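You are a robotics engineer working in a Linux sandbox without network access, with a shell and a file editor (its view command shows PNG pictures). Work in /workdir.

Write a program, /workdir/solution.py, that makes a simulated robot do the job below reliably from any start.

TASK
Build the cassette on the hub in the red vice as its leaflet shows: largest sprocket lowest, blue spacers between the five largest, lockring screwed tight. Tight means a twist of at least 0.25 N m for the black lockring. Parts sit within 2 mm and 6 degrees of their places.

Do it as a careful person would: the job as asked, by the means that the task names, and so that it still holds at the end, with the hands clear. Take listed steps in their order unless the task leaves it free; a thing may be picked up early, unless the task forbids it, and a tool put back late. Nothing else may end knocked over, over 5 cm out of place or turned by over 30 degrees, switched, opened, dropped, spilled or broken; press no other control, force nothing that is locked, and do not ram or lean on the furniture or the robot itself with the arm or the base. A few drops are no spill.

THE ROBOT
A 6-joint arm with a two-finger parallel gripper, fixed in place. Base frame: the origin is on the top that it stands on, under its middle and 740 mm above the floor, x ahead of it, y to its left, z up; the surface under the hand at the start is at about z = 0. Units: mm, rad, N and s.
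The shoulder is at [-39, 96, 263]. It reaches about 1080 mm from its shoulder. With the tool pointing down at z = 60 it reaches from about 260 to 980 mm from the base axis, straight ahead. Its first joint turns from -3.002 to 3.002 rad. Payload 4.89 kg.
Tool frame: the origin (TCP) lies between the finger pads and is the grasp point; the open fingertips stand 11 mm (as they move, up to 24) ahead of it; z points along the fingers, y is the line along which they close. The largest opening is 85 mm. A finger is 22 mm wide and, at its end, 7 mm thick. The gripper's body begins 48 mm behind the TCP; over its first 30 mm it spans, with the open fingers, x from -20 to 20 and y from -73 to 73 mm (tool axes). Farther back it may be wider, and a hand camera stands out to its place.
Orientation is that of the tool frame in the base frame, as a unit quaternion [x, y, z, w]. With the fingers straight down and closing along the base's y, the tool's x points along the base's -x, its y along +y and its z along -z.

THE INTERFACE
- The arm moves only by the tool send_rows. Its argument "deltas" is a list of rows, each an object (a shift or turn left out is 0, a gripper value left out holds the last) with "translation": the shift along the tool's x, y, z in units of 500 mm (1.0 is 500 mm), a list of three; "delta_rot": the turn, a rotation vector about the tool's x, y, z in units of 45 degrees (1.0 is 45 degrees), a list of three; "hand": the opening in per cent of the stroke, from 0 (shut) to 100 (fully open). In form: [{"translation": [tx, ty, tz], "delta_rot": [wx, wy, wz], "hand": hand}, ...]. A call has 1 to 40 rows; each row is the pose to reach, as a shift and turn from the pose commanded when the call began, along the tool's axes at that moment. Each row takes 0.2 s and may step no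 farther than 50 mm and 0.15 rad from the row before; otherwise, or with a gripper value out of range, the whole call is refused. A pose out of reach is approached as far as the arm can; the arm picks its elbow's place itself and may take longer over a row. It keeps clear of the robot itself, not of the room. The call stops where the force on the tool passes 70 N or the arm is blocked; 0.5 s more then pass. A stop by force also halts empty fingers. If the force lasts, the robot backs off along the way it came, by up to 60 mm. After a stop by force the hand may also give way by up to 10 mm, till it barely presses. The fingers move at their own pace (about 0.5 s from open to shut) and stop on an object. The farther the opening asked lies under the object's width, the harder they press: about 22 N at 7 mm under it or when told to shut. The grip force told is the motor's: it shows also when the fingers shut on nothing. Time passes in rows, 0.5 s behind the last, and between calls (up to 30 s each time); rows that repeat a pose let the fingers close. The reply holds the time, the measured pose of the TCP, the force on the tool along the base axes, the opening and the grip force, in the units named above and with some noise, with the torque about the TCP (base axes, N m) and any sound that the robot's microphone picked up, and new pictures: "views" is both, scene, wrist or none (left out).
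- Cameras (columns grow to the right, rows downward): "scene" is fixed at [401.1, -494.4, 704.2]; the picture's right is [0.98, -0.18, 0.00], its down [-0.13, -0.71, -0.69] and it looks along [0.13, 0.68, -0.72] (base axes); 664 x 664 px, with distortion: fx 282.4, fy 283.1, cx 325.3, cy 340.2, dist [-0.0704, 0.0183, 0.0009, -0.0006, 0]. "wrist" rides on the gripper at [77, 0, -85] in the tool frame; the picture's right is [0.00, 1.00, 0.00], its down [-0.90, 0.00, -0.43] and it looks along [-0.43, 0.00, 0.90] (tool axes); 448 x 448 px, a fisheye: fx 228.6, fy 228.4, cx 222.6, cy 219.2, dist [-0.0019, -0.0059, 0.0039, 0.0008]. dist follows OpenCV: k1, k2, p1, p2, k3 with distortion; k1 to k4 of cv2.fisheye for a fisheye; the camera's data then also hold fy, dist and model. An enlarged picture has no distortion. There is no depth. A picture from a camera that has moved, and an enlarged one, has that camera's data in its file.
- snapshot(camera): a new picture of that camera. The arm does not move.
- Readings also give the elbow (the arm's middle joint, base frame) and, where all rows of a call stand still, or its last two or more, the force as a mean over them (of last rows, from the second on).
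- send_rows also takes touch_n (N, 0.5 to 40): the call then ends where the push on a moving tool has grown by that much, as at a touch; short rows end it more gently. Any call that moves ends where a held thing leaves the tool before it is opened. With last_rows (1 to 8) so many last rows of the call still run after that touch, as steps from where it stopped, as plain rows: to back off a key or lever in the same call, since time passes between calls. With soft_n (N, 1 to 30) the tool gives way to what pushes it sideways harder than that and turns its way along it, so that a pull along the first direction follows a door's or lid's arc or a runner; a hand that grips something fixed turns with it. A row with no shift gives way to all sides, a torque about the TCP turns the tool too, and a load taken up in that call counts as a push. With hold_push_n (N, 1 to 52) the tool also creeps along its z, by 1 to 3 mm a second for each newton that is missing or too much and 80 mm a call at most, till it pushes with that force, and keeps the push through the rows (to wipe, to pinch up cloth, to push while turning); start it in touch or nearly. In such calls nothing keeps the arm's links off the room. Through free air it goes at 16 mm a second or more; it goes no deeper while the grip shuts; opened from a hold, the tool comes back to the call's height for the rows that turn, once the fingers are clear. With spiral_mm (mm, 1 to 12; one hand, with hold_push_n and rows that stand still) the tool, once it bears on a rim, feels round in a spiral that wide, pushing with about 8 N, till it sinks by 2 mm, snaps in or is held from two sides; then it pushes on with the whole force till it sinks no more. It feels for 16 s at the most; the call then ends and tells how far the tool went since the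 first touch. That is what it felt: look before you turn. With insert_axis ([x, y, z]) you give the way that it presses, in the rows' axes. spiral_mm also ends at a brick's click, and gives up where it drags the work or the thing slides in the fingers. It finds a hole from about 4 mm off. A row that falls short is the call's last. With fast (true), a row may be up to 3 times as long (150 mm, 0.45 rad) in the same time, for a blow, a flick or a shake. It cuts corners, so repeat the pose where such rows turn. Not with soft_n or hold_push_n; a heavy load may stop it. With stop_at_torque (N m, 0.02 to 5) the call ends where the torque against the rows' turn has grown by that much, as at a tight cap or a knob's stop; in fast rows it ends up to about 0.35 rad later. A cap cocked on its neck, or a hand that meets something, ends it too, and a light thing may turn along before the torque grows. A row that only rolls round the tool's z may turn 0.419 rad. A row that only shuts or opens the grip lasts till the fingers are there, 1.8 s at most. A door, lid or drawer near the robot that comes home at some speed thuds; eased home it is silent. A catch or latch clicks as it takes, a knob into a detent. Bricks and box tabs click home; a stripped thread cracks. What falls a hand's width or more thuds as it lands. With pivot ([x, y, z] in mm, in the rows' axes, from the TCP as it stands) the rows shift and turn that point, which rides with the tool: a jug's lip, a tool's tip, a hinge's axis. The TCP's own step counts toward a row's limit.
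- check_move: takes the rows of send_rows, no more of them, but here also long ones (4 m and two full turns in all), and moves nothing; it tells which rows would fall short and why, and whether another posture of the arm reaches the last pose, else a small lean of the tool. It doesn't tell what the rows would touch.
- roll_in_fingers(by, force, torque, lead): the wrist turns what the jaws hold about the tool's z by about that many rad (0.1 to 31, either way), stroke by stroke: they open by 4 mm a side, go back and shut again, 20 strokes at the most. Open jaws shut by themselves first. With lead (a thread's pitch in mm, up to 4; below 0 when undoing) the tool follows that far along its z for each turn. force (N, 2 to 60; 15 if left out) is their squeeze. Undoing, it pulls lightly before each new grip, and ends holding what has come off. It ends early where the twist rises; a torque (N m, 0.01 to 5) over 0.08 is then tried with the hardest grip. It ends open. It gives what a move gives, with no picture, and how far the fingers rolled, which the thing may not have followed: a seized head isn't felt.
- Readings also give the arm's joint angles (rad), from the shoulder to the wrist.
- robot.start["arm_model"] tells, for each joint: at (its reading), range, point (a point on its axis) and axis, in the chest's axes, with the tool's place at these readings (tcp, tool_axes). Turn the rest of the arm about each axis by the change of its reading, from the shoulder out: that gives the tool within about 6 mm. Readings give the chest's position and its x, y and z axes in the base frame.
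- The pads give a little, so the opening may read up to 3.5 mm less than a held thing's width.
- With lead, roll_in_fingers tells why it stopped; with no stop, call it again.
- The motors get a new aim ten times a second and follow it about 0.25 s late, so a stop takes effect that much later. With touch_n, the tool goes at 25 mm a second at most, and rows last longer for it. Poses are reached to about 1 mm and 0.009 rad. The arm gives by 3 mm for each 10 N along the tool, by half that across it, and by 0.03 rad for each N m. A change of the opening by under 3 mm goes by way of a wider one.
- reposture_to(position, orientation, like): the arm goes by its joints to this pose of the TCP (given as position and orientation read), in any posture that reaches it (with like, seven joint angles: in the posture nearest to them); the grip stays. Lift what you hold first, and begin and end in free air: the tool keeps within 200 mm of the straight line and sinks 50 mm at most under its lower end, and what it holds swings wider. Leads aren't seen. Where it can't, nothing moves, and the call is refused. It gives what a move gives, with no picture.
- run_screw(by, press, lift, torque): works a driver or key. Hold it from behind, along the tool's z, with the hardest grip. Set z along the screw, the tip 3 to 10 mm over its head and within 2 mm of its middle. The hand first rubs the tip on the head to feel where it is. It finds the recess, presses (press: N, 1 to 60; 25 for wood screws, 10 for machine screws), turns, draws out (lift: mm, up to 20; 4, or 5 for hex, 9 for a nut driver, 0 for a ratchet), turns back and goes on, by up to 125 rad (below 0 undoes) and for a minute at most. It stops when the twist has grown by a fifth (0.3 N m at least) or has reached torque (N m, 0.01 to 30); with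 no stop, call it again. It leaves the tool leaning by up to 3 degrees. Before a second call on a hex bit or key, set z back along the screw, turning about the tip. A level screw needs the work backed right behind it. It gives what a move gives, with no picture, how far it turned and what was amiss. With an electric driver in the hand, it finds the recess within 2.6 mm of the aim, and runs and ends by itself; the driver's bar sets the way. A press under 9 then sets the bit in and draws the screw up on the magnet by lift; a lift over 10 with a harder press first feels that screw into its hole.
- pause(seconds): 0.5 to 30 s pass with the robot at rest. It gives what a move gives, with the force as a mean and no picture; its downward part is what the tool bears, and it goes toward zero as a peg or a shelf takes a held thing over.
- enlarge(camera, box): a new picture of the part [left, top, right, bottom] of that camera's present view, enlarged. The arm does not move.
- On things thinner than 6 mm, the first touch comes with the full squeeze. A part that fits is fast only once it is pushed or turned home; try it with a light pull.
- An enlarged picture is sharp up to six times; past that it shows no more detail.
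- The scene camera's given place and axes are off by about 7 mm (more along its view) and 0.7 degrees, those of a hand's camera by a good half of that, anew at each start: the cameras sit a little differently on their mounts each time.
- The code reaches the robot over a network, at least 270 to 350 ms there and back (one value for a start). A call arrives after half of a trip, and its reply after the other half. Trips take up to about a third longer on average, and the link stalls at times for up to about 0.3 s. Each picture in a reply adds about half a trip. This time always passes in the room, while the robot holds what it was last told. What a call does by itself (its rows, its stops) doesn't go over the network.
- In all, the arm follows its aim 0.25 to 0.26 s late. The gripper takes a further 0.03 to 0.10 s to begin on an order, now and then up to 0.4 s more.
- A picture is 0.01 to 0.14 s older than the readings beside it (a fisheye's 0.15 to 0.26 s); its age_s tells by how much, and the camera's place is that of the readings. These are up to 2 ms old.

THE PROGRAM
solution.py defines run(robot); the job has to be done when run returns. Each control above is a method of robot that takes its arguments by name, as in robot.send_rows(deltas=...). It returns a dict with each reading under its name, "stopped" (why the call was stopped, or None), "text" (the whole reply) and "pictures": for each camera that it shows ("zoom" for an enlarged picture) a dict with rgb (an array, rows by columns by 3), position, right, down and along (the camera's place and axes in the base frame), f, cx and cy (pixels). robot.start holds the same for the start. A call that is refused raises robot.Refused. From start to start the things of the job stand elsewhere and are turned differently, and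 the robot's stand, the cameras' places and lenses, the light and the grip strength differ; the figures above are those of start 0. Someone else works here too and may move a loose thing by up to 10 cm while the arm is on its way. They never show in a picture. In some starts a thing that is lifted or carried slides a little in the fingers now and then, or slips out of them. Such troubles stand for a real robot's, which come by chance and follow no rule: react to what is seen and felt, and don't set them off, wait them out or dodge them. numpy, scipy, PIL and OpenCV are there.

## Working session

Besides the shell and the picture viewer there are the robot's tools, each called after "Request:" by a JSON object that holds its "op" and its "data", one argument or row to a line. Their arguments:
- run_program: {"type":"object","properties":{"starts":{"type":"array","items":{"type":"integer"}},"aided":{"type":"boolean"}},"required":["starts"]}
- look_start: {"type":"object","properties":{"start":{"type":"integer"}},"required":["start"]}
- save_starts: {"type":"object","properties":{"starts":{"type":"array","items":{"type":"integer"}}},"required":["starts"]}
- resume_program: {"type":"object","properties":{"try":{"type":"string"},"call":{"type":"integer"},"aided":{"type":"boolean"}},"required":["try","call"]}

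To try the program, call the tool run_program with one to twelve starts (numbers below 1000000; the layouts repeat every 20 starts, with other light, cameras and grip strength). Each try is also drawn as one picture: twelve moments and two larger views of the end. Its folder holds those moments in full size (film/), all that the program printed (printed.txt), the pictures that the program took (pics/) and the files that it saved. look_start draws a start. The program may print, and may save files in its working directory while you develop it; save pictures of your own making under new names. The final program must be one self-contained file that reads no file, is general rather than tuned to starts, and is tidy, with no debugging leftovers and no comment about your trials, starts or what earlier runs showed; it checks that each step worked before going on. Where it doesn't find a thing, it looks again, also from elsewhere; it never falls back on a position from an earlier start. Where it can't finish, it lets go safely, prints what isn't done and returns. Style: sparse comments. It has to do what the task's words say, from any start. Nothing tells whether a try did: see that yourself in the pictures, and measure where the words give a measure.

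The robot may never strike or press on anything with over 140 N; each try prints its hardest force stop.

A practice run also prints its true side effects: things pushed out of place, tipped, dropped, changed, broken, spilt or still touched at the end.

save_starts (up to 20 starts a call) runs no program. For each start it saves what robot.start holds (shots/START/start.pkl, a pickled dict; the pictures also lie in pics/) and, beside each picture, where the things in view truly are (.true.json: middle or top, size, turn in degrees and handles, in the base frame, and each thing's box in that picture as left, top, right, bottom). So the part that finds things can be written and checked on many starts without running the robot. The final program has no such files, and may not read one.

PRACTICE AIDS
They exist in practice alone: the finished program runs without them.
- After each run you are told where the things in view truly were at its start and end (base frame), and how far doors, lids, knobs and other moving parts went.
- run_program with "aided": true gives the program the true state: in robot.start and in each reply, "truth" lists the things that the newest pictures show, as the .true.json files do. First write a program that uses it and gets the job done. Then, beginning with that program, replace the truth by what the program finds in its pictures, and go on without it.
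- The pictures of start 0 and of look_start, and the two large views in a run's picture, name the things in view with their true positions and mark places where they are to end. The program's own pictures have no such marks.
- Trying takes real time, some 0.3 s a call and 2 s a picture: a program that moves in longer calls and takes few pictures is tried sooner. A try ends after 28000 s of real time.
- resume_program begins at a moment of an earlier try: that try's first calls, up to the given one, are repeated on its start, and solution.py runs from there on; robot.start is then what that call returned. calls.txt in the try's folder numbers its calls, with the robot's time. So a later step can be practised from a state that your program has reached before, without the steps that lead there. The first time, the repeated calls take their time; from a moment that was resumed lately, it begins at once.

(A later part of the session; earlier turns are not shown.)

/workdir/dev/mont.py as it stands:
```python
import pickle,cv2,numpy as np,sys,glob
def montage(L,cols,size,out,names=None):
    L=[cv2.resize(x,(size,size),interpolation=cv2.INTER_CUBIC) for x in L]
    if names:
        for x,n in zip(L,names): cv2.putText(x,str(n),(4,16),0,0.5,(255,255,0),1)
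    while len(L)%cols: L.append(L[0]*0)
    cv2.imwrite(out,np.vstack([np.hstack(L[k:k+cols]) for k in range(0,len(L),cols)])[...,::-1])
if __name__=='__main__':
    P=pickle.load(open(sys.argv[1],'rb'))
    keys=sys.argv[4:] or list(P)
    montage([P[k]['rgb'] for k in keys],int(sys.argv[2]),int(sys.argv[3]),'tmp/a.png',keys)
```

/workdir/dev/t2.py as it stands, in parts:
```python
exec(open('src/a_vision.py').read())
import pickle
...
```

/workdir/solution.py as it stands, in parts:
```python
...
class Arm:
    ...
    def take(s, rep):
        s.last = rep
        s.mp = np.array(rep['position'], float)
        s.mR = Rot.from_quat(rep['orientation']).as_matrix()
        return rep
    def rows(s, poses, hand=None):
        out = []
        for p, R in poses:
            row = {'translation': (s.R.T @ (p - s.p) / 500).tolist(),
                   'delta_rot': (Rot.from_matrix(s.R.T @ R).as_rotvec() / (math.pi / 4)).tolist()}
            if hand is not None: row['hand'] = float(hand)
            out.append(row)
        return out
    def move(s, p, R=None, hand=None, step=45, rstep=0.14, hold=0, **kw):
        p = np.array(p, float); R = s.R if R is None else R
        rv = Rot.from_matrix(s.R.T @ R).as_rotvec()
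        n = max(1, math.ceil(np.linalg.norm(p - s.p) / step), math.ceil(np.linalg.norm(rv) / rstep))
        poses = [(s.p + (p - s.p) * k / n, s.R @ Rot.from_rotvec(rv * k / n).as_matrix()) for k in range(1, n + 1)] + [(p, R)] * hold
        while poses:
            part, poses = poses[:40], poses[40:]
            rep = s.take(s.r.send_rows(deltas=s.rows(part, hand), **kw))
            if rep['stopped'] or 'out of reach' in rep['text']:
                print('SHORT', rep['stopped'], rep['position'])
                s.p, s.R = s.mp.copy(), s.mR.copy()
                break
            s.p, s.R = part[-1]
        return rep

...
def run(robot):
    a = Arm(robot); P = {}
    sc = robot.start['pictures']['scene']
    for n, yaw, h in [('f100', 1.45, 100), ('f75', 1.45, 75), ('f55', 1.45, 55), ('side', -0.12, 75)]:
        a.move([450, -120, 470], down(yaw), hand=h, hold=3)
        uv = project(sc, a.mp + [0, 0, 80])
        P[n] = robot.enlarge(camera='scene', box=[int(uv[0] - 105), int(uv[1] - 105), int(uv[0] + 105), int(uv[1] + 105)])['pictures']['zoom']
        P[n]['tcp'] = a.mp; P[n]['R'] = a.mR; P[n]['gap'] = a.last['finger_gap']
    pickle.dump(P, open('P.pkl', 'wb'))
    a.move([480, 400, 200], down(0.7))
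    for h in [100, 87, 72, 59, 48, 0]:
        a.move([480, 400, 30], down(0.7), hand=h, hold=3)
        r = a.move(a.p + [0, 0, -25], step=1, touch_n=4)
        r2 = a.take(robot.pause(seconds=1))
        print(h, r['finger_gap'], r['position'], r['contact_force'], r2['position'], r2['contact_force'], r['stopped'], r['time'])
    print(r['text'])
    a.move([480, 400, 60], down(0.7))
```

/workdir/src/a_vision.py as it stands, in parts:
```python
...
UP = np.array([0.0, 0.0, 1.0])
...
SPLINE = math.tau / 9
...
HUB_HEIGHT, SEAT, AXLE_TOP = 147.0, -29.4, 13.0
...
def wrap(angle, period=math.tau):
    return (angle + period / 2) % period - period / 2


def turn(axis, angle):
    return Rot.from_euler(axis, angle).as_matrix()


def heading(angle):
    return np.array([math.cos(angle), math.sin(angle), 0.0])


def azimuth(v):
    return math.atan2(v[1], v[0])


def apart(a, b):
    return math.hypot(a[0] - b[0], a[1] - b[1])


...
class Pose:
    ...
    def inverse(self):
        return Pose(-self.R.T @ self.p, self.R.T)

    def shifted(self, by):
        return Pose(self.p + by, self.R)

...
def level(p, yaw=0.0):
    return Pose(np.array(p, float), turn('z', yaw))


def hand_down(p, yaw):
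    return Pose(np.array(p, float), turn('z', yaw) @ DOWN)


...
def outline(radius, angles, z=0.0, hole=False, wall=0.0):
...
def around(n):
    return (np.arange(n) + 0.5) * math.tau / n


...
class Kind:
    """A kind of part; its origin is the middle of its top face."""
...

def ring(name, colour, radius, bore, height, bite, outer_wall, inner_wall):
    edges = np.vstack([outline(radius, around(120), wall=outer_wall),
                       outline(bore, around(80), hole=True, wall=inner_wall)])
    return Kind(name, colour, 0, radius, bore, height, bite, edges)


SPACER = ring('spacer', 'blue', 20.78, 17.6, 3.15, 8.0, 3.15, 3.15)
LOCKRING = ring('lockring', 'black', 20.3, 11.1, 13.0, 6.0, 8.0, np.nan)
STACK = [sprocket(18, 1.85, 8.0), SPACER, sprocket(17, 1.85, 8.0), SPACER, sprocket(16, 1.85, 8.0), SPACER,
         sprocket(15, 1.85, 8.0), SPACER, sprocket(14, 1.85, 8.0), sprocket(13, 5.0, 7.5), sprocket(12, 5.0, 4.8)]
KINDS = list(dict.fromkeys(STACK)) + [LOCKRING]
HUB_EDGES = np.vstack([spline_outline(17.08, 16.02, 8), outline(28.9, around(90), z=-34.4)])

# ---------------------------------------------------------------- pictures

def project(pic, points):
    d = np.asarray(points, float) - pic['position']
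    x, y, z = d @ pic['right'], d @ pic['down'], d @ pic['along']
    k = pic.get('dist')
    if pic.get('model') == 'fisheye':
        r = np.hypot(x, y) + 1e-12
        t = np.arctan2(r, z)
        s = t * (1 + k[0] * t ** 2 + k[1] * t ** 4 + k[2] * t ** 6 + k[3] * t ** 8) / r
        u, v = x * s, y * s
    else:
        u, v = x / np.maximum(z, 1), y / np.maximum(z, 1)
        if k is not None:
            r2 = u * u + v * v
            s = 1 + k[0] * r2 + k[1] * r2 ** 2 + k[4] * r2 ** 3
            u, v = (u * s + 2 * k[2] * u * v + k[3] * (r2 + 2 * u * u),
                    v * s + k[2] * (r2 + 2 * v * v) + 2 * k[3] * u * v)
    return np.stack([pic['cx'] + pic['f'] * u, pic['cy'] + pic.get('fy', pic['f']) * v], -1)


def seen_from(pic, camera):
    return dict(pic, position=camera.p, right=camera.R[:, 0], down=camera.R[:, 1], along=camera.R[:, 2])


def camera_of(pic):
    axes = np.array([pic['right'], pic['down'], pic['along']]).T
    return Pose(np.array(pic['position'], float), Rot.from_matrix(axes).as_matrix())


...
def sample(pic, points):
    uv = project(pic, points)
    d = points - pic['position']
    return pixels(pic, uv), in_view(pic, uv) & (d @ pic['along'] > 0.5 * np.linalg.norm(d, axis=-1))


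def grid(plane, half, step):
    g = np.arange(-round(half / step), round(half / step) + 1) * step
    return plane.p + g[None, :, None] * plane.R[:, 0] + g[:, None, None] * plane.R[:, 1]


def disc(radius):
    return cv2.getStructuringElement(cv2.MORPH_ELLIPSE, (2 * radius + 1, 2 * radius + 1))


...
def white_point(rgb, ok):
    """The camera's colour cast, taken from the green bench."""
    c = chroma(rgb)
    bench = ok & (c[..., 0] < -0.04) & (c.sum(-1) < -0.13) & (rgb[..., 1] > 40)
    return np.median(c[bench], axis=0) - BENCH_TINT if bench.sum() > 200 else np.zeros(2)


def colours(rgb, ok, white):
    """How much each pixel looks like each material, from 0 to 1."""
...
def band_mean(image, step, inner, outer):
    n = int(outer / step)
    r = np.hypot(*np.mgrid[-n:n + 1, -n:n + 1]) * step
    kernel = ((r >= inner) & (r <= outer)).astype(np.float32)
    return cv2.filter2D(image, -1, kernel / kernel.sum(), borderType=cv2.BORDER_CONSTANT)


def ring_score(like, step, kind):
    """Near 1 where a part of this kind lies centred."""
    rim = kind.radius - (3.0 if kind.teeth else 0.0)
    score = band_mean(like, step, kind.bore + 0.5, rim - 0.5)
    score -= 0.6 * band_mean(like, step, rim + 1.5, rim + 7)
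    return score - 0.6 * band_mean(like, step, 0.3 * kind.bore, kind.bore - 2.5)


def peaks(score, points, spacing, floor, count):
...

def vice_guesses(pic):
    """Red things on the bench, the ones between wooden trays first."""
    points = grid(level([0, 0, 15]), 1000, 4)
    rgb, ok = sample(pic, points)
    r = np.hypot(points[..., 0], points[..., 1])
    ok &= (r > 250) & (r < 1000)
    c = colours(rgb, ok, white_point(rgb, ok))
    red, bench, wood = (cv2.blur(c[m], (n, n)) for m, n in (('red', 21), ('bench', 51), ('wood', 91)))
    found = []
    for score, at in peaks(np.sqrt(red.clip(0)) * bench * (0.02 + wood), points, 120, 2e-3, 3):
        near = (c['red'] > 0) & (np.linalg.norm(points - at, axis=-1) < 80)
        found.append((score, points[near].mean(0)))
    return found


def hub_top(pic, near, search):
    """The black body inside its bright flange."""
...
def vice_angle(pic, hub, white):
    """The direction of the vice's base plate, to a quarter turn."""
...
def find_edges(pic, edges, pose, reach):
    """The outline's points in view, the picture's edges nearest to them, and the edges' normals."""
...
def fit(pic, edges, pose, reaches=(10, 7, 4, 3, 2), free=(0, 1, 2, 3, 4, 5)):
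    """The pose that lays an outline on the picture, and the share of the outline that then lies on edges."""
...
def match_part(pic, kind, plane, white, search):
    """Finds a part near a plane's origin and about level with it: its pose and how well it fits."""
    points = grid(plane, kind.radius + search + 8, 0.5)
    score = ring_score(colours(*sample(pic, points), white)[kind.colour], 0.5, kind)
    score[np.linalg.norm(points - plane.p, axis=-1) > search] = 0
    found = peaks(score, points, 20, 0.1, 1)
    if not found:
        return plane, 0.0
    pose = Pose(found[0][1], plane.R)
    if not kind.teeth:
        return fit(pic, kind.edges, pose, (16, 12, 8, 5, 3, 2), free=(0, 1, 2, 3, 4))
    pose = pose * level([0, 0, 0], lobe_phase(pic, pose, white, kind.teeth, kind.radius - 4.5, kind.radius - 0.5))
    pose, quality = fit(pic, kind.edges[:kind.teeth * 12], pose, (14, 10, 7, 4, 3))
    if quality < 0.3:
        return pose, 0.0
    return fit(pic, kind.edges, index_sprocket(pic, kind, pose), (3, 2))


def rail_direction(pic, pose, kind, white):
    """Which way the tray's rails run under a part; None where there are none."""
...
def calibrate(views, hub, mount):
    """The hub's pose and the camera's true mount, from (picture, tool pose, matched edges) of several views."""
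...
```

View /workdir/tmp/a.png

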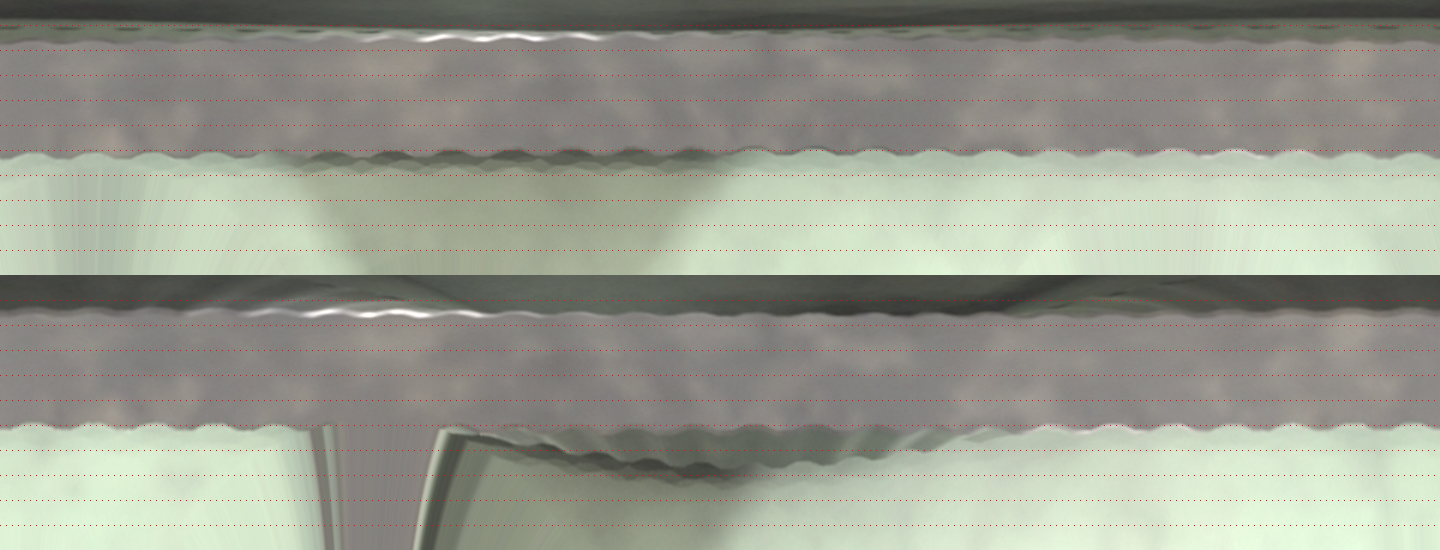

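```bash
cd /workdir; python3 - <<'EOF'
s=open('src/a_vision.py').read()
old=s[s.index("def ring(name"):s.index("STACK = [")]
new='''SPACER = Kind('spacer', 'blue', 0, 20.78, 17.6, 3.15, 8.0,
              np.vstack([outline(20.78, around(120), wall=3.15), outline(17.6, around(80), hole=True, wall=3.15)]))
LOCKRING = Kind('lockring', 'black', 0, 20.4, 11.1, 13.0, 6.0,
                np.vstack([outline(lambda t: 20.25 + 0.22 * np.cos(24 * t), around(168), wall=7.6),
                           outline(11.12, around(60), hole=True, wall=np.nan)]))
'''
s=s.replace(old,new)
s=s.replace('''    if not kind.teeth:
        return fit(pic, kind.edges, pose, (16, 12, 8, 5, 3, 2), free=(0, 1, 2, 3, 4))
''','''    if not kind.teeth:
        pose, _ = fit(pic, kind.edges, pose, (16, 12, 8, 5), free=(0, 1, 2, 3, 4))
        turns = (0.0, 0.087, 0.175) if kind is LOCKRING else (0.0,)
        return max((fit(pic, kind.edges, pose * level([0, 0, 0], t), (4, 3, 2)) for t in turns), key=lambda r: r[1])
''')
s=s.replace('''    return score - 0.6 * band_mean(like, step, 0.3 * kind.bore, kind.bore - 2.5)
''','''    return score - (0.25 if kind is LOCKRING else 0.6) * band_mean(like, step, 0.3 * kind.bore, kind.bore - 2.5)
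''')
s=s.replace('''def vice_guesses(pic):''','''def sightings(maps, points):
    """What may be parts on a map of 1 mm a pixel: (colour, score, place, radius)."""
    found = []
    for kind in (SPACER, LOCKRING):
        score = ring_score(maps[kind.colour], 1, kind)
        found += [(kind.colour, s, at, kind.radius) for s, at in peaks(score, points, 25, 0.3, 6)]
    score = np.max([ring_score(maps['grey'], 1, kind) for kind in KINDS if kind.teeth], axis=0)
    for s, at in peaks(score, points, 35, 0.45, 12):
        r = np.linalg.norm(points - at, axis=-1)
        area = maps['grey'][(r > 19) & (r < 41)].sum()
        found.append(('grey', s, at, math.sqrt(area / math.pi + 19 ** 2) + 2.9))
    return found


def vice_guesses(pic):''')
open('src/a_vision.py','w').write(s)
EOF
cat > src/b_robot.py <<'EOF'


# ---------------------------------------------------------------- the arm and its camera

CAMERA_PITCH = 0.4449
MOUNT = Pose(np.array([77.0, 0.0, -84.2]), turn('y', -CAMERA_PITCH) @ turn('z', math.pi / 2))
STROKE = 85.0


class Trouble(Exception):
    """The job can't go on."""


def fingertips(gap):
    """How far ahead of the TCP the fingers end."""
    return math.sqrt(57.15 ** 2 - (gap / 2 - 5.4) ** 2) - 32.7


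def wrist_turn(pose):
    return wrap(pose.yaw - azimuth(pose.p))


def leg(a, b, step):
    """Poses from a to b, turning the way that keeps the last joint off its stops."""
    spin = wrist_turn(b) - wrist_turn(a) + wrap(azimuth(b.p) - azimuth(a.p))
    lean = Rot.from_matrix((turn('z', spin) @ a.R).T @ b.R).as_rotvec()
    n = max(1, math.ceil(np.linalg.norm(b.p - a.p) / step), math.ceil((abs(spin) + np.linalg.norm(lean)) / 0.14))
    return [Pose(a.p + (b.p - a.p) * t, turn('z', spin * t) @ a.R @ Rot.from_rotvec(lean * t).as_matrix())
            for t in np.arange(1, n + 1) / n]


class Arm:
    def __init__(self, robot):
        self.robot = robot
        self.lens = robot.start['pictures']['wrist']
        self.mount = MOUNT
        self.read(robot.start)

    def read(self, reply):
        self.reply = reply
        self.tool = Pose(np.array(reply['position'], float), Rot.from_quat(reply['orientation']).as_matrix())
        self.gap = reply['finger_gap']

    @staticmethod
    def rows(base, poses, gap=None):
        rows = []
        for pose in poses:
            d = base.inverse() * pose
            rows.append({'translation': (d.p / 500).tolist(),
                         'delta_rot': (Rot.from_matrix(d.R).as_rotvec() / (math.pi / 4)).tolist()})
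            if gap is not None:
                rows[-1]['hand'] = float(np.clip(100 * gap / STROKE, 0, 100))
        return rows

    def move(self, *targets, gap=None, step=45.0, **options):
        """Goes through the poses in turn; False if it was stopped or fell short."""
        base, path = self.tool, []
        for target in targets:
            path += leg(path[-1] if path else base, target, step)
        for k in range(0, len(path), 40):
            part = path[k:k + 40]
            self.read(self.robot.send_rows(deltas=self.rows(base, part, gap), **options))
            if self.reply['stopped'] or 'out of reach' in self.reply['text']:
                dbg('   stopped:', str(self.reply['stopped'])[:70], self.tool.p, self.reply['contact_force'])  #D
                return False
            base = part[-1]
        return True

    def reaches(self, pose):
        return 'fall short' not in self.robot.check_move(deltas=self.rows(self.tool, [pose]))['text']

    def grip(self, gap):
        self.read(self.robot.send_rows(deltas=self.rows(self.tool, [self.tool] * 3, gap)))

    def picture(self, box):
        """An enlarged picture. Its camera's place is a second reading of the tool's pose, so both are blended."""
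        pic = self.robot.enlarge(camera='wrist', box=[int(round(v)) for v in box])['pictures']['zoom']
        told = camera_of(pic) * MOUNT.inverse()
        self.tool = Pose(0.6 * told.p + 0.4 * np.array(self.reply['position']), told.R)
        pic = seen_from(pic, self.tool * self.mount)
        keep(pic, self.tool)  #D
        return pic

    def look(self, centre, radius):
        rim = centre + radius * np.array([heading(t) for t in around(16)])
        uv = project(seen_from(self.lens, self.tool * self.mount), rim)
        half = float(np.clip(np.ptp(uv, axis=0).max() / 2, 32, 150))
        u, v = ((uv.max(0) + uv.min(0)) / 2).clip(half, len(self.lens['rgb']) - 1 - half)
        return self.picture([u - half, v - half, u + half, v + half])


# ---------------------------------------------------------------- the job

class Job:
    def __init__(self, robot):
        self.arm = Arm(robot)
        self.white = np.zeros(2)
        self.hub = None
        self.built = []
        self.seen = []
        self.bench = grid(level([0, 0, 0]), 1200, 4)
        self.signs = np.zeros(self.bench.shape[:2], np.uint8)

    @property
    def cruise(self):
        """A height of the TCP at which anything held clears the axle."""
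        return (self.hub.p[2] if self.hub else HUB_HEIGHT) + AXLE_TOP + 45

    @property
    def stack_top(self):
        return self.hub.p[2] + SEAT + sum(kind.height for kind in self.built)

    def travel(self, target, **options):
        """Up, across and down to a pose."""
        here = self.arm.tool
        route = [pose.shifted(UP * (self.cruise - pose.p[2])) for pose in (here, target) if pose.p[2] < self.cruise - 3]
        return self.arm.move(*route, target, **options)

    def hover(self, camera_place, yaw, pitch=0.0, roll=0.0):
        R = hand_down(camera_place, yaw).R @ turn('y', pitch) @ turn('x', roll)
        return Pose(camera_place - R @ self.arm.mount.p, R)

    # ------------------------------------------------------------ finding the hub

    def vice_places(self):
        arm = self.arm
        guesses = [g for pic in arm.robot.start['pictures'].values() for g in vice_guesses(pic)]
        yield from (at for _, at in sorted(guesses, key=lambda g: -g[0])[:4])
        for side in (0.0, 0.7, -0.7):
            yaw = 0.4 + side
            self.travel(hand_down(450 * heading(yaw) + 420 * UP, yaw))
            pic = arm.robot.snapshot(camera='wrist')['pictures']['wrist']
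            yield from (at for _, at in vice_guesses(pic)[:2])

    def find_hub(self):
        arm = self.arm
        for guess in self.vice_places():
            top = np.array([guess[0], guess[1], HUB_HEIGHT])
            high = self.hover(top + 290 * UP, azimuth(top))
            if not arm.reaches(high) or not self.travel(high, gap=STROKE):
                continue
            pic = arm.look(top, 110)
            self.white = white_point(*sample(pic, grid(level(top - HUB_HEIGHT * UP), 200, 2)))
            top = hub_top(pic, top, 75)
            plate = None if top is None else vice_angle(pic, top, self.white)
            if plate is not None and self.measure_hub(top, plate):
                return
        raise Trouble('the hub in the red vice was not found')

    def measure_hub(self, top, plate):
        """Looks straight down on the hub with the hand in several attitudes, which also calibrates the camera."""
        arm, views = self.arm, []
        arm.mount, hub = MOUNT, level(top, plate)
        for height, side, pitch, roll in ((190, 0, 0, 0), (190, 0, 0.7, 0), (130, 1.4, 0, 0), (200, 1.4, 0.3, 0.4),
                                          (290, 0, 0.1, 0), (130, -1.4, 0, 0), (200, -1.4, 0.3, -0.4),
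                                          (150, 0, -0.1, 0)):
            pose = self.hover(hub.p + height * UP, azimuth(top) + side, pitch, roll)
            if not arm.reaches(pose) or not arm.move(pose):
                continue
            pic = arm.look(hub.p, 30 if views else 34)
            centre = hub_top(pic, hub.p, 14)
            if centre is None:
                continue
            turns = [hub.yaw] if views else plate + np.arange(5) * SPLINE / 5
            found, quality = max((fit(pic, HUB_EDGES, level(centre, t), (14, 10, 7, 5, 3, 2)) for t in turns),
                                 key=lambda r: r[1])
            dbg('hub view', found.p, deg(found.yaw), deg(found.tilt), quality)  #D
            if quality > 0.55:
                views.append((pic, arm.tool, find_edges(pic, HUB_EDGES, found, 1.5)))
                hub, arm.mount, jitter = calibrate(views, level(found.p, found.yaw), MOUNT)
                dbg('    ->', hub.p, deg(hub.yaw), arm.mount.p, deg(Rot.from_matrix(arm.mount.R @ MOUNT.R.T).as_rotvec()), jitter)  #D
            elif not views:
                return False
        if len(views) < 5 or jitter > 1.0:
            return False
        yaw = min(hub.yaw + np.arange(9) * SPLINE, key=lambda t: abs(wrap(t - plate, math.pi / 2)))
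        self.hub = level(hub.p, wrap(yaw))
        dbg('HUB', self.hub.p, deg(self.hub.yaw), 'white', self.white)  #D
        return True

    # ------------------------------------------------------------ finding the parts

    def behind_hub(self, pic, points):
        """Which points on the bench the hub hides."""
        hidden = np.zeros(points.shape[:-1], bool)
        for z in np.linspace(20, self.hub.p[2] + AXLE_TOP, 12):
            t = (z - points[..., 2:]) / (pic['position'][2] - points[..., 2:])
            at = points + t * (pic['position'] - points) - self.hub.p
            hidden |= np.hypot(at[..., 0], at[..., 1]) < (33 if z < self.hub.p[2] - 10 else 22)
        return hidden

    def survey(self, centre, yaw, height=350.0):
        """Notes the parts and the standing leaflets seen from above a place."""
        if not self.travel(hand_down([centre[0], centre[1], height], yaw), gap=STROKE):
            return
        for box in ([20, 40, 240, 260], [208, 40, 428, 260]):
            pic = self.arm.picture(box)
            points = grid(level([centre[0], centre[1], 14]), 1.35 * height, 1)
            rgb, ok = sample(pic, points)
            for sight in sightings(colours(rgb, ok & ~self.behind_hub(pic, points), self.white), points):
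                same = [s for s in self.seen if s[0] == sight[0] and apart(s[2], sight[2]) < 15]
                if all(s[1] < sight[1] for s in same):
                    self.forget(sight[2], sight[0])
                    self.seen.append(sight)
            rgb, ok = sample(pic, self.bench)
            paper = colours(rgb, ok & ~self.behind_hub(pic, self.bench), self.white)['paper'] > 0.5
            paper = cv2.morphologyEx(paper.astype(np.uint8), cv2.MORPH_CLOSE, disc(3))
            self.signs |= cv2.morphologyEx(paper, cv2.MORPH_OPEN, disc(10))
        dbg('seen', [(s[0], round(s[1], 2), int(s[2][0]), int(s[2][1]), round(s[3], 1)) for s in self.seen])  #D

    def forget(self, place, colour):
        self.seen = [s for s in self.seen if s[0] != colour or apart(s[2], place) > 15]

    def likely(self, kind):
        """The sightings that may be this part, the best first."""
        def doubt(s):
            return abs(s[3] - kind.radius) / 3 + 2 * (1 - s[1]) + apart(s[2], self.hub.p) / 2000
        fitting = [s for s in self.seen if s[0] == kind.colour and abs(s[3] - kind.radius) < 4.5]
        return [s[2] for s in sorted(fitting, key=doubt)]

    def inspect(self, kind, place):
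        """A closer look from above: the part's pose and its rails' direction, or None."""
        def hub_in_the_way(yaw):
            return -min(apart(place - 45 * heading(yaw), self.hub.p), 110)
        yaw = min((azimuth(place) + side for side in (0, 1.3, -1.3, 2.5, -2.5)), key=hub_in_the_way)
        self.travel(hand_down([place[0], place[1], self.cruise], yaw), gap=STROKE)
        guess = level([place[0], place[1], kind.rest])
        pic = self.arm.look(guess.p, kind.radius + 22)
        pose, quality = match_part(pic, kind, guess, self.white, 18)
        dbg(' inspect', kind.name, pose.p, deg(pose.yaw), deg(pose.tilt), quality)  #D
        if quality < 0.45 or not -3 < pose.p[2] < 40:
            return None
        return pose, rail_direction(pic, pose, kind, self.white)

    def locate(self, kind):
        tried = []
        for side in (None, 0.0, 1.57, -0.8, 0.8, -1.57, 2.4):
            if side is not None:
                self.survey(self.hub.p, azimuth(self.hub.p) + side)
            for place in self.likely(kind)[:3]:
                if any(apart(place, p) < 10 for p in tried):
                    continue
                found = self.inspect(kind, place)
                if found:
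                    return found
                tried.append(place)
        raise Trouble(f'the {kind.name} was not found')

    # ------------------------------------------------------------ picking up

    def clearance(self, tool, gap):
        """How far the hand, coming down to this pose, stays from the hub, the vice and the leaflets."""
        top = self.hub.p[2]
        posts = [(60.0, 42.0), (29.5, top + SEAT), (17.5, top), (9.0, top + AXLE_TOP)]
        posts += [(k.radius, top + SEAT + sum(b.height for b in self.built[:i + 1])) for i, k in enumerate(self.built)]
        # Boxes round the hand: from and to in x, half width in y, rounding, and lowest height over the TCP.
        boxes = [(-11, 11, gap / 2 + 12, 0, -24), (-20, 20, max(70, gap / 2 + 35), 0, 18), (0, 0, 0, 38, 96),
                 (-56, 100, 16, 0, 76)]
        x, y, _ = (tool.inverse() * self.hub).p
        signs = self.bench[self.signs > 0]
        sx, sy, _ = ((signs - tool.p) @ tool.R).T
        least = 100.0
        for x0, x1, half, rounding, low in boxes:
            def distance(x, y):
                return np.hypot(x - np.clip(x, x0, x1), y - np.clip(y, -half, half)) - rounding
            z = tool.p[2] + low
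            least = min([least] + [distance(x, y) - r for r, height in posts if height > z - 3])
            if len(signs):
                least = min(least, distance(sx, sy).min() + 0.35 * z - 4)
        return float(least)

    def grasp_pose(self, kind, part, yaw):
        tips = max(part.p[2] - kind.bite, 0.3)
        return hand_down([part.p[0], part.p[1], tips + fingertips(kind.width)], yaw)

    def plan_grasp(self, kind, part, rails):
        """The hand's turn: pads on the tips of two teeth, clear of the rails and of what stands near."""
        if kind.teeth:
            yaws = [part.yaw + side + k * math.tau / kind.teeth
                    for k in range(kind.teeth) for side in (math.pi / 2, -math.pi / 2)]
        else:
            yaws = (rails or 0.0) + np.arange(36) * math.tau / 36

        def merit(yaw):
            tool = self.grasp_pose(kind, part, yaw)
            score = min(self.clearance(tool, kind.width + 10), 25) - 3 * abs(wrist_turn(tool))
            score -= 100 * (abs(wrist_turn(tool)) > 2.6)
            if rails is not None:
                off = abs(wrap(yaw - rails, math.pi))
                score -= 5 * off + 10 * max(0.0, 14 - (kind.width / 2 * math.cos(off) - 11 * math.sin(off)))
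            return score
        return max(yaws, key=merit)

    def pick(self, kind):
        """Takes up a part and gives its pose in the hand, or None if this attempt failed."""
        arm = self.arm
        part, rails = self.locate(kind)
        yaw = self.plan_grasp(kind, part, rails)
        opening = min(kind.width + 10, STROKE)
        grasp = self.grasp_pose(kind, part, yaw)
        dbg(' plan', deg(yaw), 'rails', None if rails is None else deg(rails), 'clear', self.clearance(grasp, opening))  #D
        self.travel(grasp.shifted(UP * (self.cruise - grasp.p[2])), gap=opening)
        guard = {'touch_n': 8} if self.clearance(grasp, opening) < 15 else {}
        if not arm.move(grasp.shifted(25 * UP), **guard):
            return None
        seen, quality = match_part(arm.look(part.p, kind.radius + 8), kind, part, self.white, 6)
        dbg(' again', seen.p, deg(seen.yaw), deg(seen.tilt), quality)  #D
        if quality < 0.4 or (kind.teeth and abs(wrap(seen.yaw - part.yaw, math.tau / kind.teeth)) > 0.06):
            return None
        grasp = self.grasp_pose(kind, seen, yaw)
        arm.move(grasp.shifted(10 * UP), grasp, step=3, touch_n=4)
        if arm.tool.p[2] > grasp.p[2] + 2.5:
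            return None
        arm.grip(0)
        dbg(' gripped', arm.gap, kind.width, arm.reply['grip_force'], arm.tool.p - grasp.p, arm.reply['contact_force'])  #D
        self.forget(part.p, kind.colour)
        if not self.holding(kind):
            arm.grip(opening)
            return None
        held = arm.tool.inverse() * seen
        held.p[1] = 0.0
        arm.move(arm.tool.shifted(12 * UP), step=4)
        return held

    def holding(self, kind):
        return kind.width - 5 < self.arm.gap < 2 * kind.radius + 2

    # ------------------------------------------------------------ putting on

    def in_hand(self, kind, held, search):
        """Measures afresh how a part lies between the fingers; None if it isn't seen there."""
        arm = self.arm
        pic = arm.look((arm.tool * held).p, kind.radius + search + 2)
        guess = arm.tool * held
        pose, quality = fit(pic, kind.edges, guess, (6, 4, 3, 2))
        if quality < 0.7:
            pose, quality = max((pose, quality), match_part(pic, kind, guess, self.white, search), key=lambda r: r[1])
        if not kind.teeth:
            pose = pose * level([0, 0, 0], wrap(guess.yaw - pose.yaw, math.tau / 24))
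        dbg(' in hand', (arm.tool.inverse() * pose).p, 'tilt', deg(pose.tilt), 'dyaw', deg(wrap(pose.yaw - guess.yaw)), quality, arm.gap)  #D
        return arm.tool.inverse() * pose if quality > 0.4 else None

    def onto_hub(self, kind, held, yaw, underside):
        """The tool's pose that sets the held part level on the hub's axis, its underside at that height."""
        return level([self.hub.p[0], self.hub.p[1], underside + kind.height], yaw) * held.inverse()

    def part_yaw(self, kind, held):
        """A sprocket goes on turned as the leaflet draws it, or by whole splines from that."""
        if kind.teeth:
            yaws = self.hub.yaw + SPLINE * np.array([0, 1, -1, 2, -2, 3, -3, 4, -4])
            return next(y for y in yaws if abs(wrist_turn(self.onto_hub(kind, held, y, 0))) < 2.5)
        tool = self.arm.tool
        return (tool * held).yaw + wrap(azimuth(self.hub.p) - tool.yaw)

    def put_on(self, kind, held):
        arm, top = self.arm, self.hub.p[2]
        yaw = self.part_yaw(kind, held)
        above = self.onto_hub(kind, held, yaw, top + AXLE_TOP + 10)
        self.travel(above.shifted(50 * heading(above.yaw)))
        held = self.in_hand(kind, held, 8)
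        if held is None:
            raise Trouble('lost')
        arm.move(self.onto_hub(kind, held, yaw, top + AXLE_TOP + 10))
        arm.move(self.onto_hub(kind, held, yaw, top + 4), step=5, touch_n=4)
        held = self.in_hand(kind, held, 3)
        if held is None:
            raise Trouble('lost')
        dbg(' off', (arm.tool * held).p - self.hub.p, deg(wrap((arm.tool * held).yaw - yaw)), deg((arm.tool * held).tilt))  #D
        seat = self.stack_top if kind is not LOCKRING else top - 5
        arm.move(self.onto_hub(kind, held, yaw, top + 2), self.onto_hub(kind, held, yaw, seat - 1), step=1.5, touch_n=5)
        under = (arm.tool * held).p[2] - kind.height
        dbg(' lowered: under-top', under - top, 'under-seat', under - seat, 'xy', (arm.tool * held).p - self.hub.p, arm.reply['contact_force'], arm.reply['torque'])  #D
        self.in_hand(kind, held, 3)
        if under > top - 1:
            raise Trouble('stuck')
        if kind is LOCKRING:
            for k in range(3):
                arm.read(arm.robot.roll_in_fingers(by=31, force=20, torque=0.4, lead=1.0))
                dbg(arm.reply['text'])  #D
                arm.look(self.hub.p, 40)
            return
        arm.grip(min(kind.width + 9, STROKE))
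        arm.move(arm.tool.shifted(UP * (self.cruise - arm.tool.p[2])))
        want = level([self.hub.p[0], self.hub.p[1], seat + kind.height], yaw)
        pose, quality = fit(arm.look(want.p, kind.radius + 8), kind.edges, want, (8, 5, 3, 2))
        dbg(' seated', pose.p - want.p, deg(wrap(pose.yaw - yaw)), deg(pose.tilt), quality)  #D
        self.built.append(kind)

    def build(self):
        self.find_hub()
        for side in (0.0, 1.57):
            self.survey(self.hub.p, azimuth(self.hub.p) + side)
        for kind in STACK + [LOCKRING]:
            dbg('==', kind.name, self.arm.reply['time'])  #D
            for _ in range(4):
                held = self.pick(kind)
                if held is not None:
                    self.put_on(kind, held)
                    break


def run(robot):
    job = Job(robot)
    try:
        job.build()
    except Trouble as trouble:
        print('Not done:', trouble)
EOF
cat > src/z_debug.py <<'EOF'


import pickle as _pickle
np.set_printoptions(suppress=True, precision=2, linewidth=200)
_LOG, _PICS = [], []
def deg(x): return np.round(np.degrees(x), 1)
def dbg(*a): _LOG.append(' '.join(str(round(float(x), 2)) if isinstance(x, (float, np.floating)) else str(x) for x in a))
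def keep(pic, tool):
    _PICS.append({**{k: v for k, v in pic.items() if k != 'rgb'}, 'png': cv2.imencode('.png', pic['rgb'])[1].tobytes(), 'tool': (tool.p, tool.R)})
    _LOG.append(f'      [pic {len(_PICS) - 1}]')
_run = run
def run(robot):
    _LOG.clear(); _PICS.clear()
    try:
        _run(robot)
    finally:
        open('log.txt', 'w').write('\n'.join(_LOG).replace('\n      [pic', ' [pic') + '\n')
        _pickle.dump(_PICS, open('pics.pkl', 'wb'))
EOF
cat > build.sh <<'EOF'
#!/bin/bash
cd /workdir
if [ "$1" = debug ]; then cat src/a_vision.py src/b_robot.py src/z_debug.py $2 > solution.py
else cat src/a_vision.py src/b_robot.py | grep -v '#D$' > solution.py; fi
python3 -c "import ast;ast.parse(open('/workdir/solution.py').read())"
EOF
cat > dev/show.py <<'EOF'
import pickle,sys,cv2,numpy as np
sys.path.insert(0,'/workdir/dev')
from mont import montage
def load(run):
    P=pickle.load(open(f'/workdir/runs/{run}/pics.pkl','rb'))
    for p in P: p['rgb']=cv2.imdecode(np.frombuffer(p['png'],np.uint8),1)
    return P
if __name__=='__main__':
    P=load(sys.argv[1]); ks=[int(k) for k in sys.argv[4:]]
    montage([P[k]['rgb'] for k in ks],int(sys.argv[2]),int(sys.argv[3]),'/workdir/tmp/a.png',ks)
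EOF
chmod +x build.sh; ./build.sh debug; python3 -c "
exec(open('solution.py').read())
print(MOUNT.R.T.round(3), hand_down([0,0,0],0.3).yaw, level([0,0,0],0.3).yaw)"
```

```text
[[ 0.    1.    0.  ]
 [-0.9   0.   -0.43]
 [-0.43  0.    0.9 ]] 0.30000000000000004 0.30000000000000004
```

Request:
{"op": "run_program", "data": {
  "starts": [0]
}}

```text
start 0: the program ran to its end; ended at 140 s after 88 calls; force stops 0; side effects: cs is still touched; picture: runs/009_start0/film.png
truly, at the start (base frame, mm): eighteen-tooth sprocket middle [396.0, 68.0, 15.0], turned -13.0 degrees; sprocket spacer middle [789.0, 268.0, 15.0], turned -3.0 degrees; seventeen-tooth sprocket middle [420.0, 170.0, 15.0], turned -13.0 degrees; sprocket spacer middle [866.0, 119.0, 15.0], turned -3.0 degrees; sixteen-tooth sprocket middle [444.0, 270.0, 15.0], turned -13.0 degrees; sprocket spacer middle [870.0, 194.0, 15.0], turned -3.0 degrees; fifteen-tooth sprocket middle [493.0, 45.0, 15.0], turned -13.0 degrees; sprocket spacer middle [874.0, 268.0, 15.0], turned -3.0 degrees; fourteen-tooth sprocket middle [517.0, 147.0, 15.0], turned -13.0 degrees; thirteen-tooth sprocket middle [541.0, 247.0, 16.0], turned -13.0 degrees; twelve-tooth sprocket middle [781.0, 133.0, 16.0], turned -3.0 degrees; black lockring middle [755.0, 385.0, 7.0], turned 18.0 degrees; leaflet middle [75.0, 542.0, 133.0], turned 0.0 degrees; ball ring middle [280.0, 348.0, 8.0], turned 0.0 degrees; leaflet middle [551.0, 533.0, 133.0], turned 1.0 degrees; large ball cage middle [185.0, 383.0, 3.0], turned 0.0 degrees
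truly, at the end (base frame, mm): eighteen-tooth sprocket middle [650.0, 258.0, 119.0], turned 0.0 degrees; sprocket spacer middle [650.0, 258.0, 121.0], turned -69.0 degrees; seventeen-tooth sprocket middle [651.0, 258.0, 148.0], turned 0.0 degrees; sprocket spacer middle [866.0, 119.0, 15.0], turned -3.0 degrees; sixteen-tooth sprocket middle [444.0, 270.0, 15.0], turned -13.0 degrees; sprocket spacer middle [870.0, 194.0, 15.0], turned -3.0 degrees; fifteen-tooth sprocket middle [493.0, 45.0, 15.0], turned -13.0 degrees; sprocket spacer middle [874.0, 268.0, 15.0], turned -3.0 degrees; fourteen-tooth sprocket middle [517.0, 147.0, 15.0], turned -13.0 degrees; thirteen-tooth sprocket middle [541.0, 247.0, 16.0], turned -13.0 degrees; twelve-tooth sprocket middle [781.0, 133.0, 16.0], turned -3.0 degrees; black lockring middle [755.0, 385.0, 7.0], turned 18.0 degrees; spacer rest middle [827.0, 196.0, 7.0], turned -3.0 degrees; sprocket rest middle [469.0, 159.0, 7.0], turned -13.0 degrees; leaflet middle [551.0, 533.0, 133.0], turned 1.0 degrees; valve core box middle [985.0, 173.0, 12.0], turned -5.0 degrees
Not done: stuck
```

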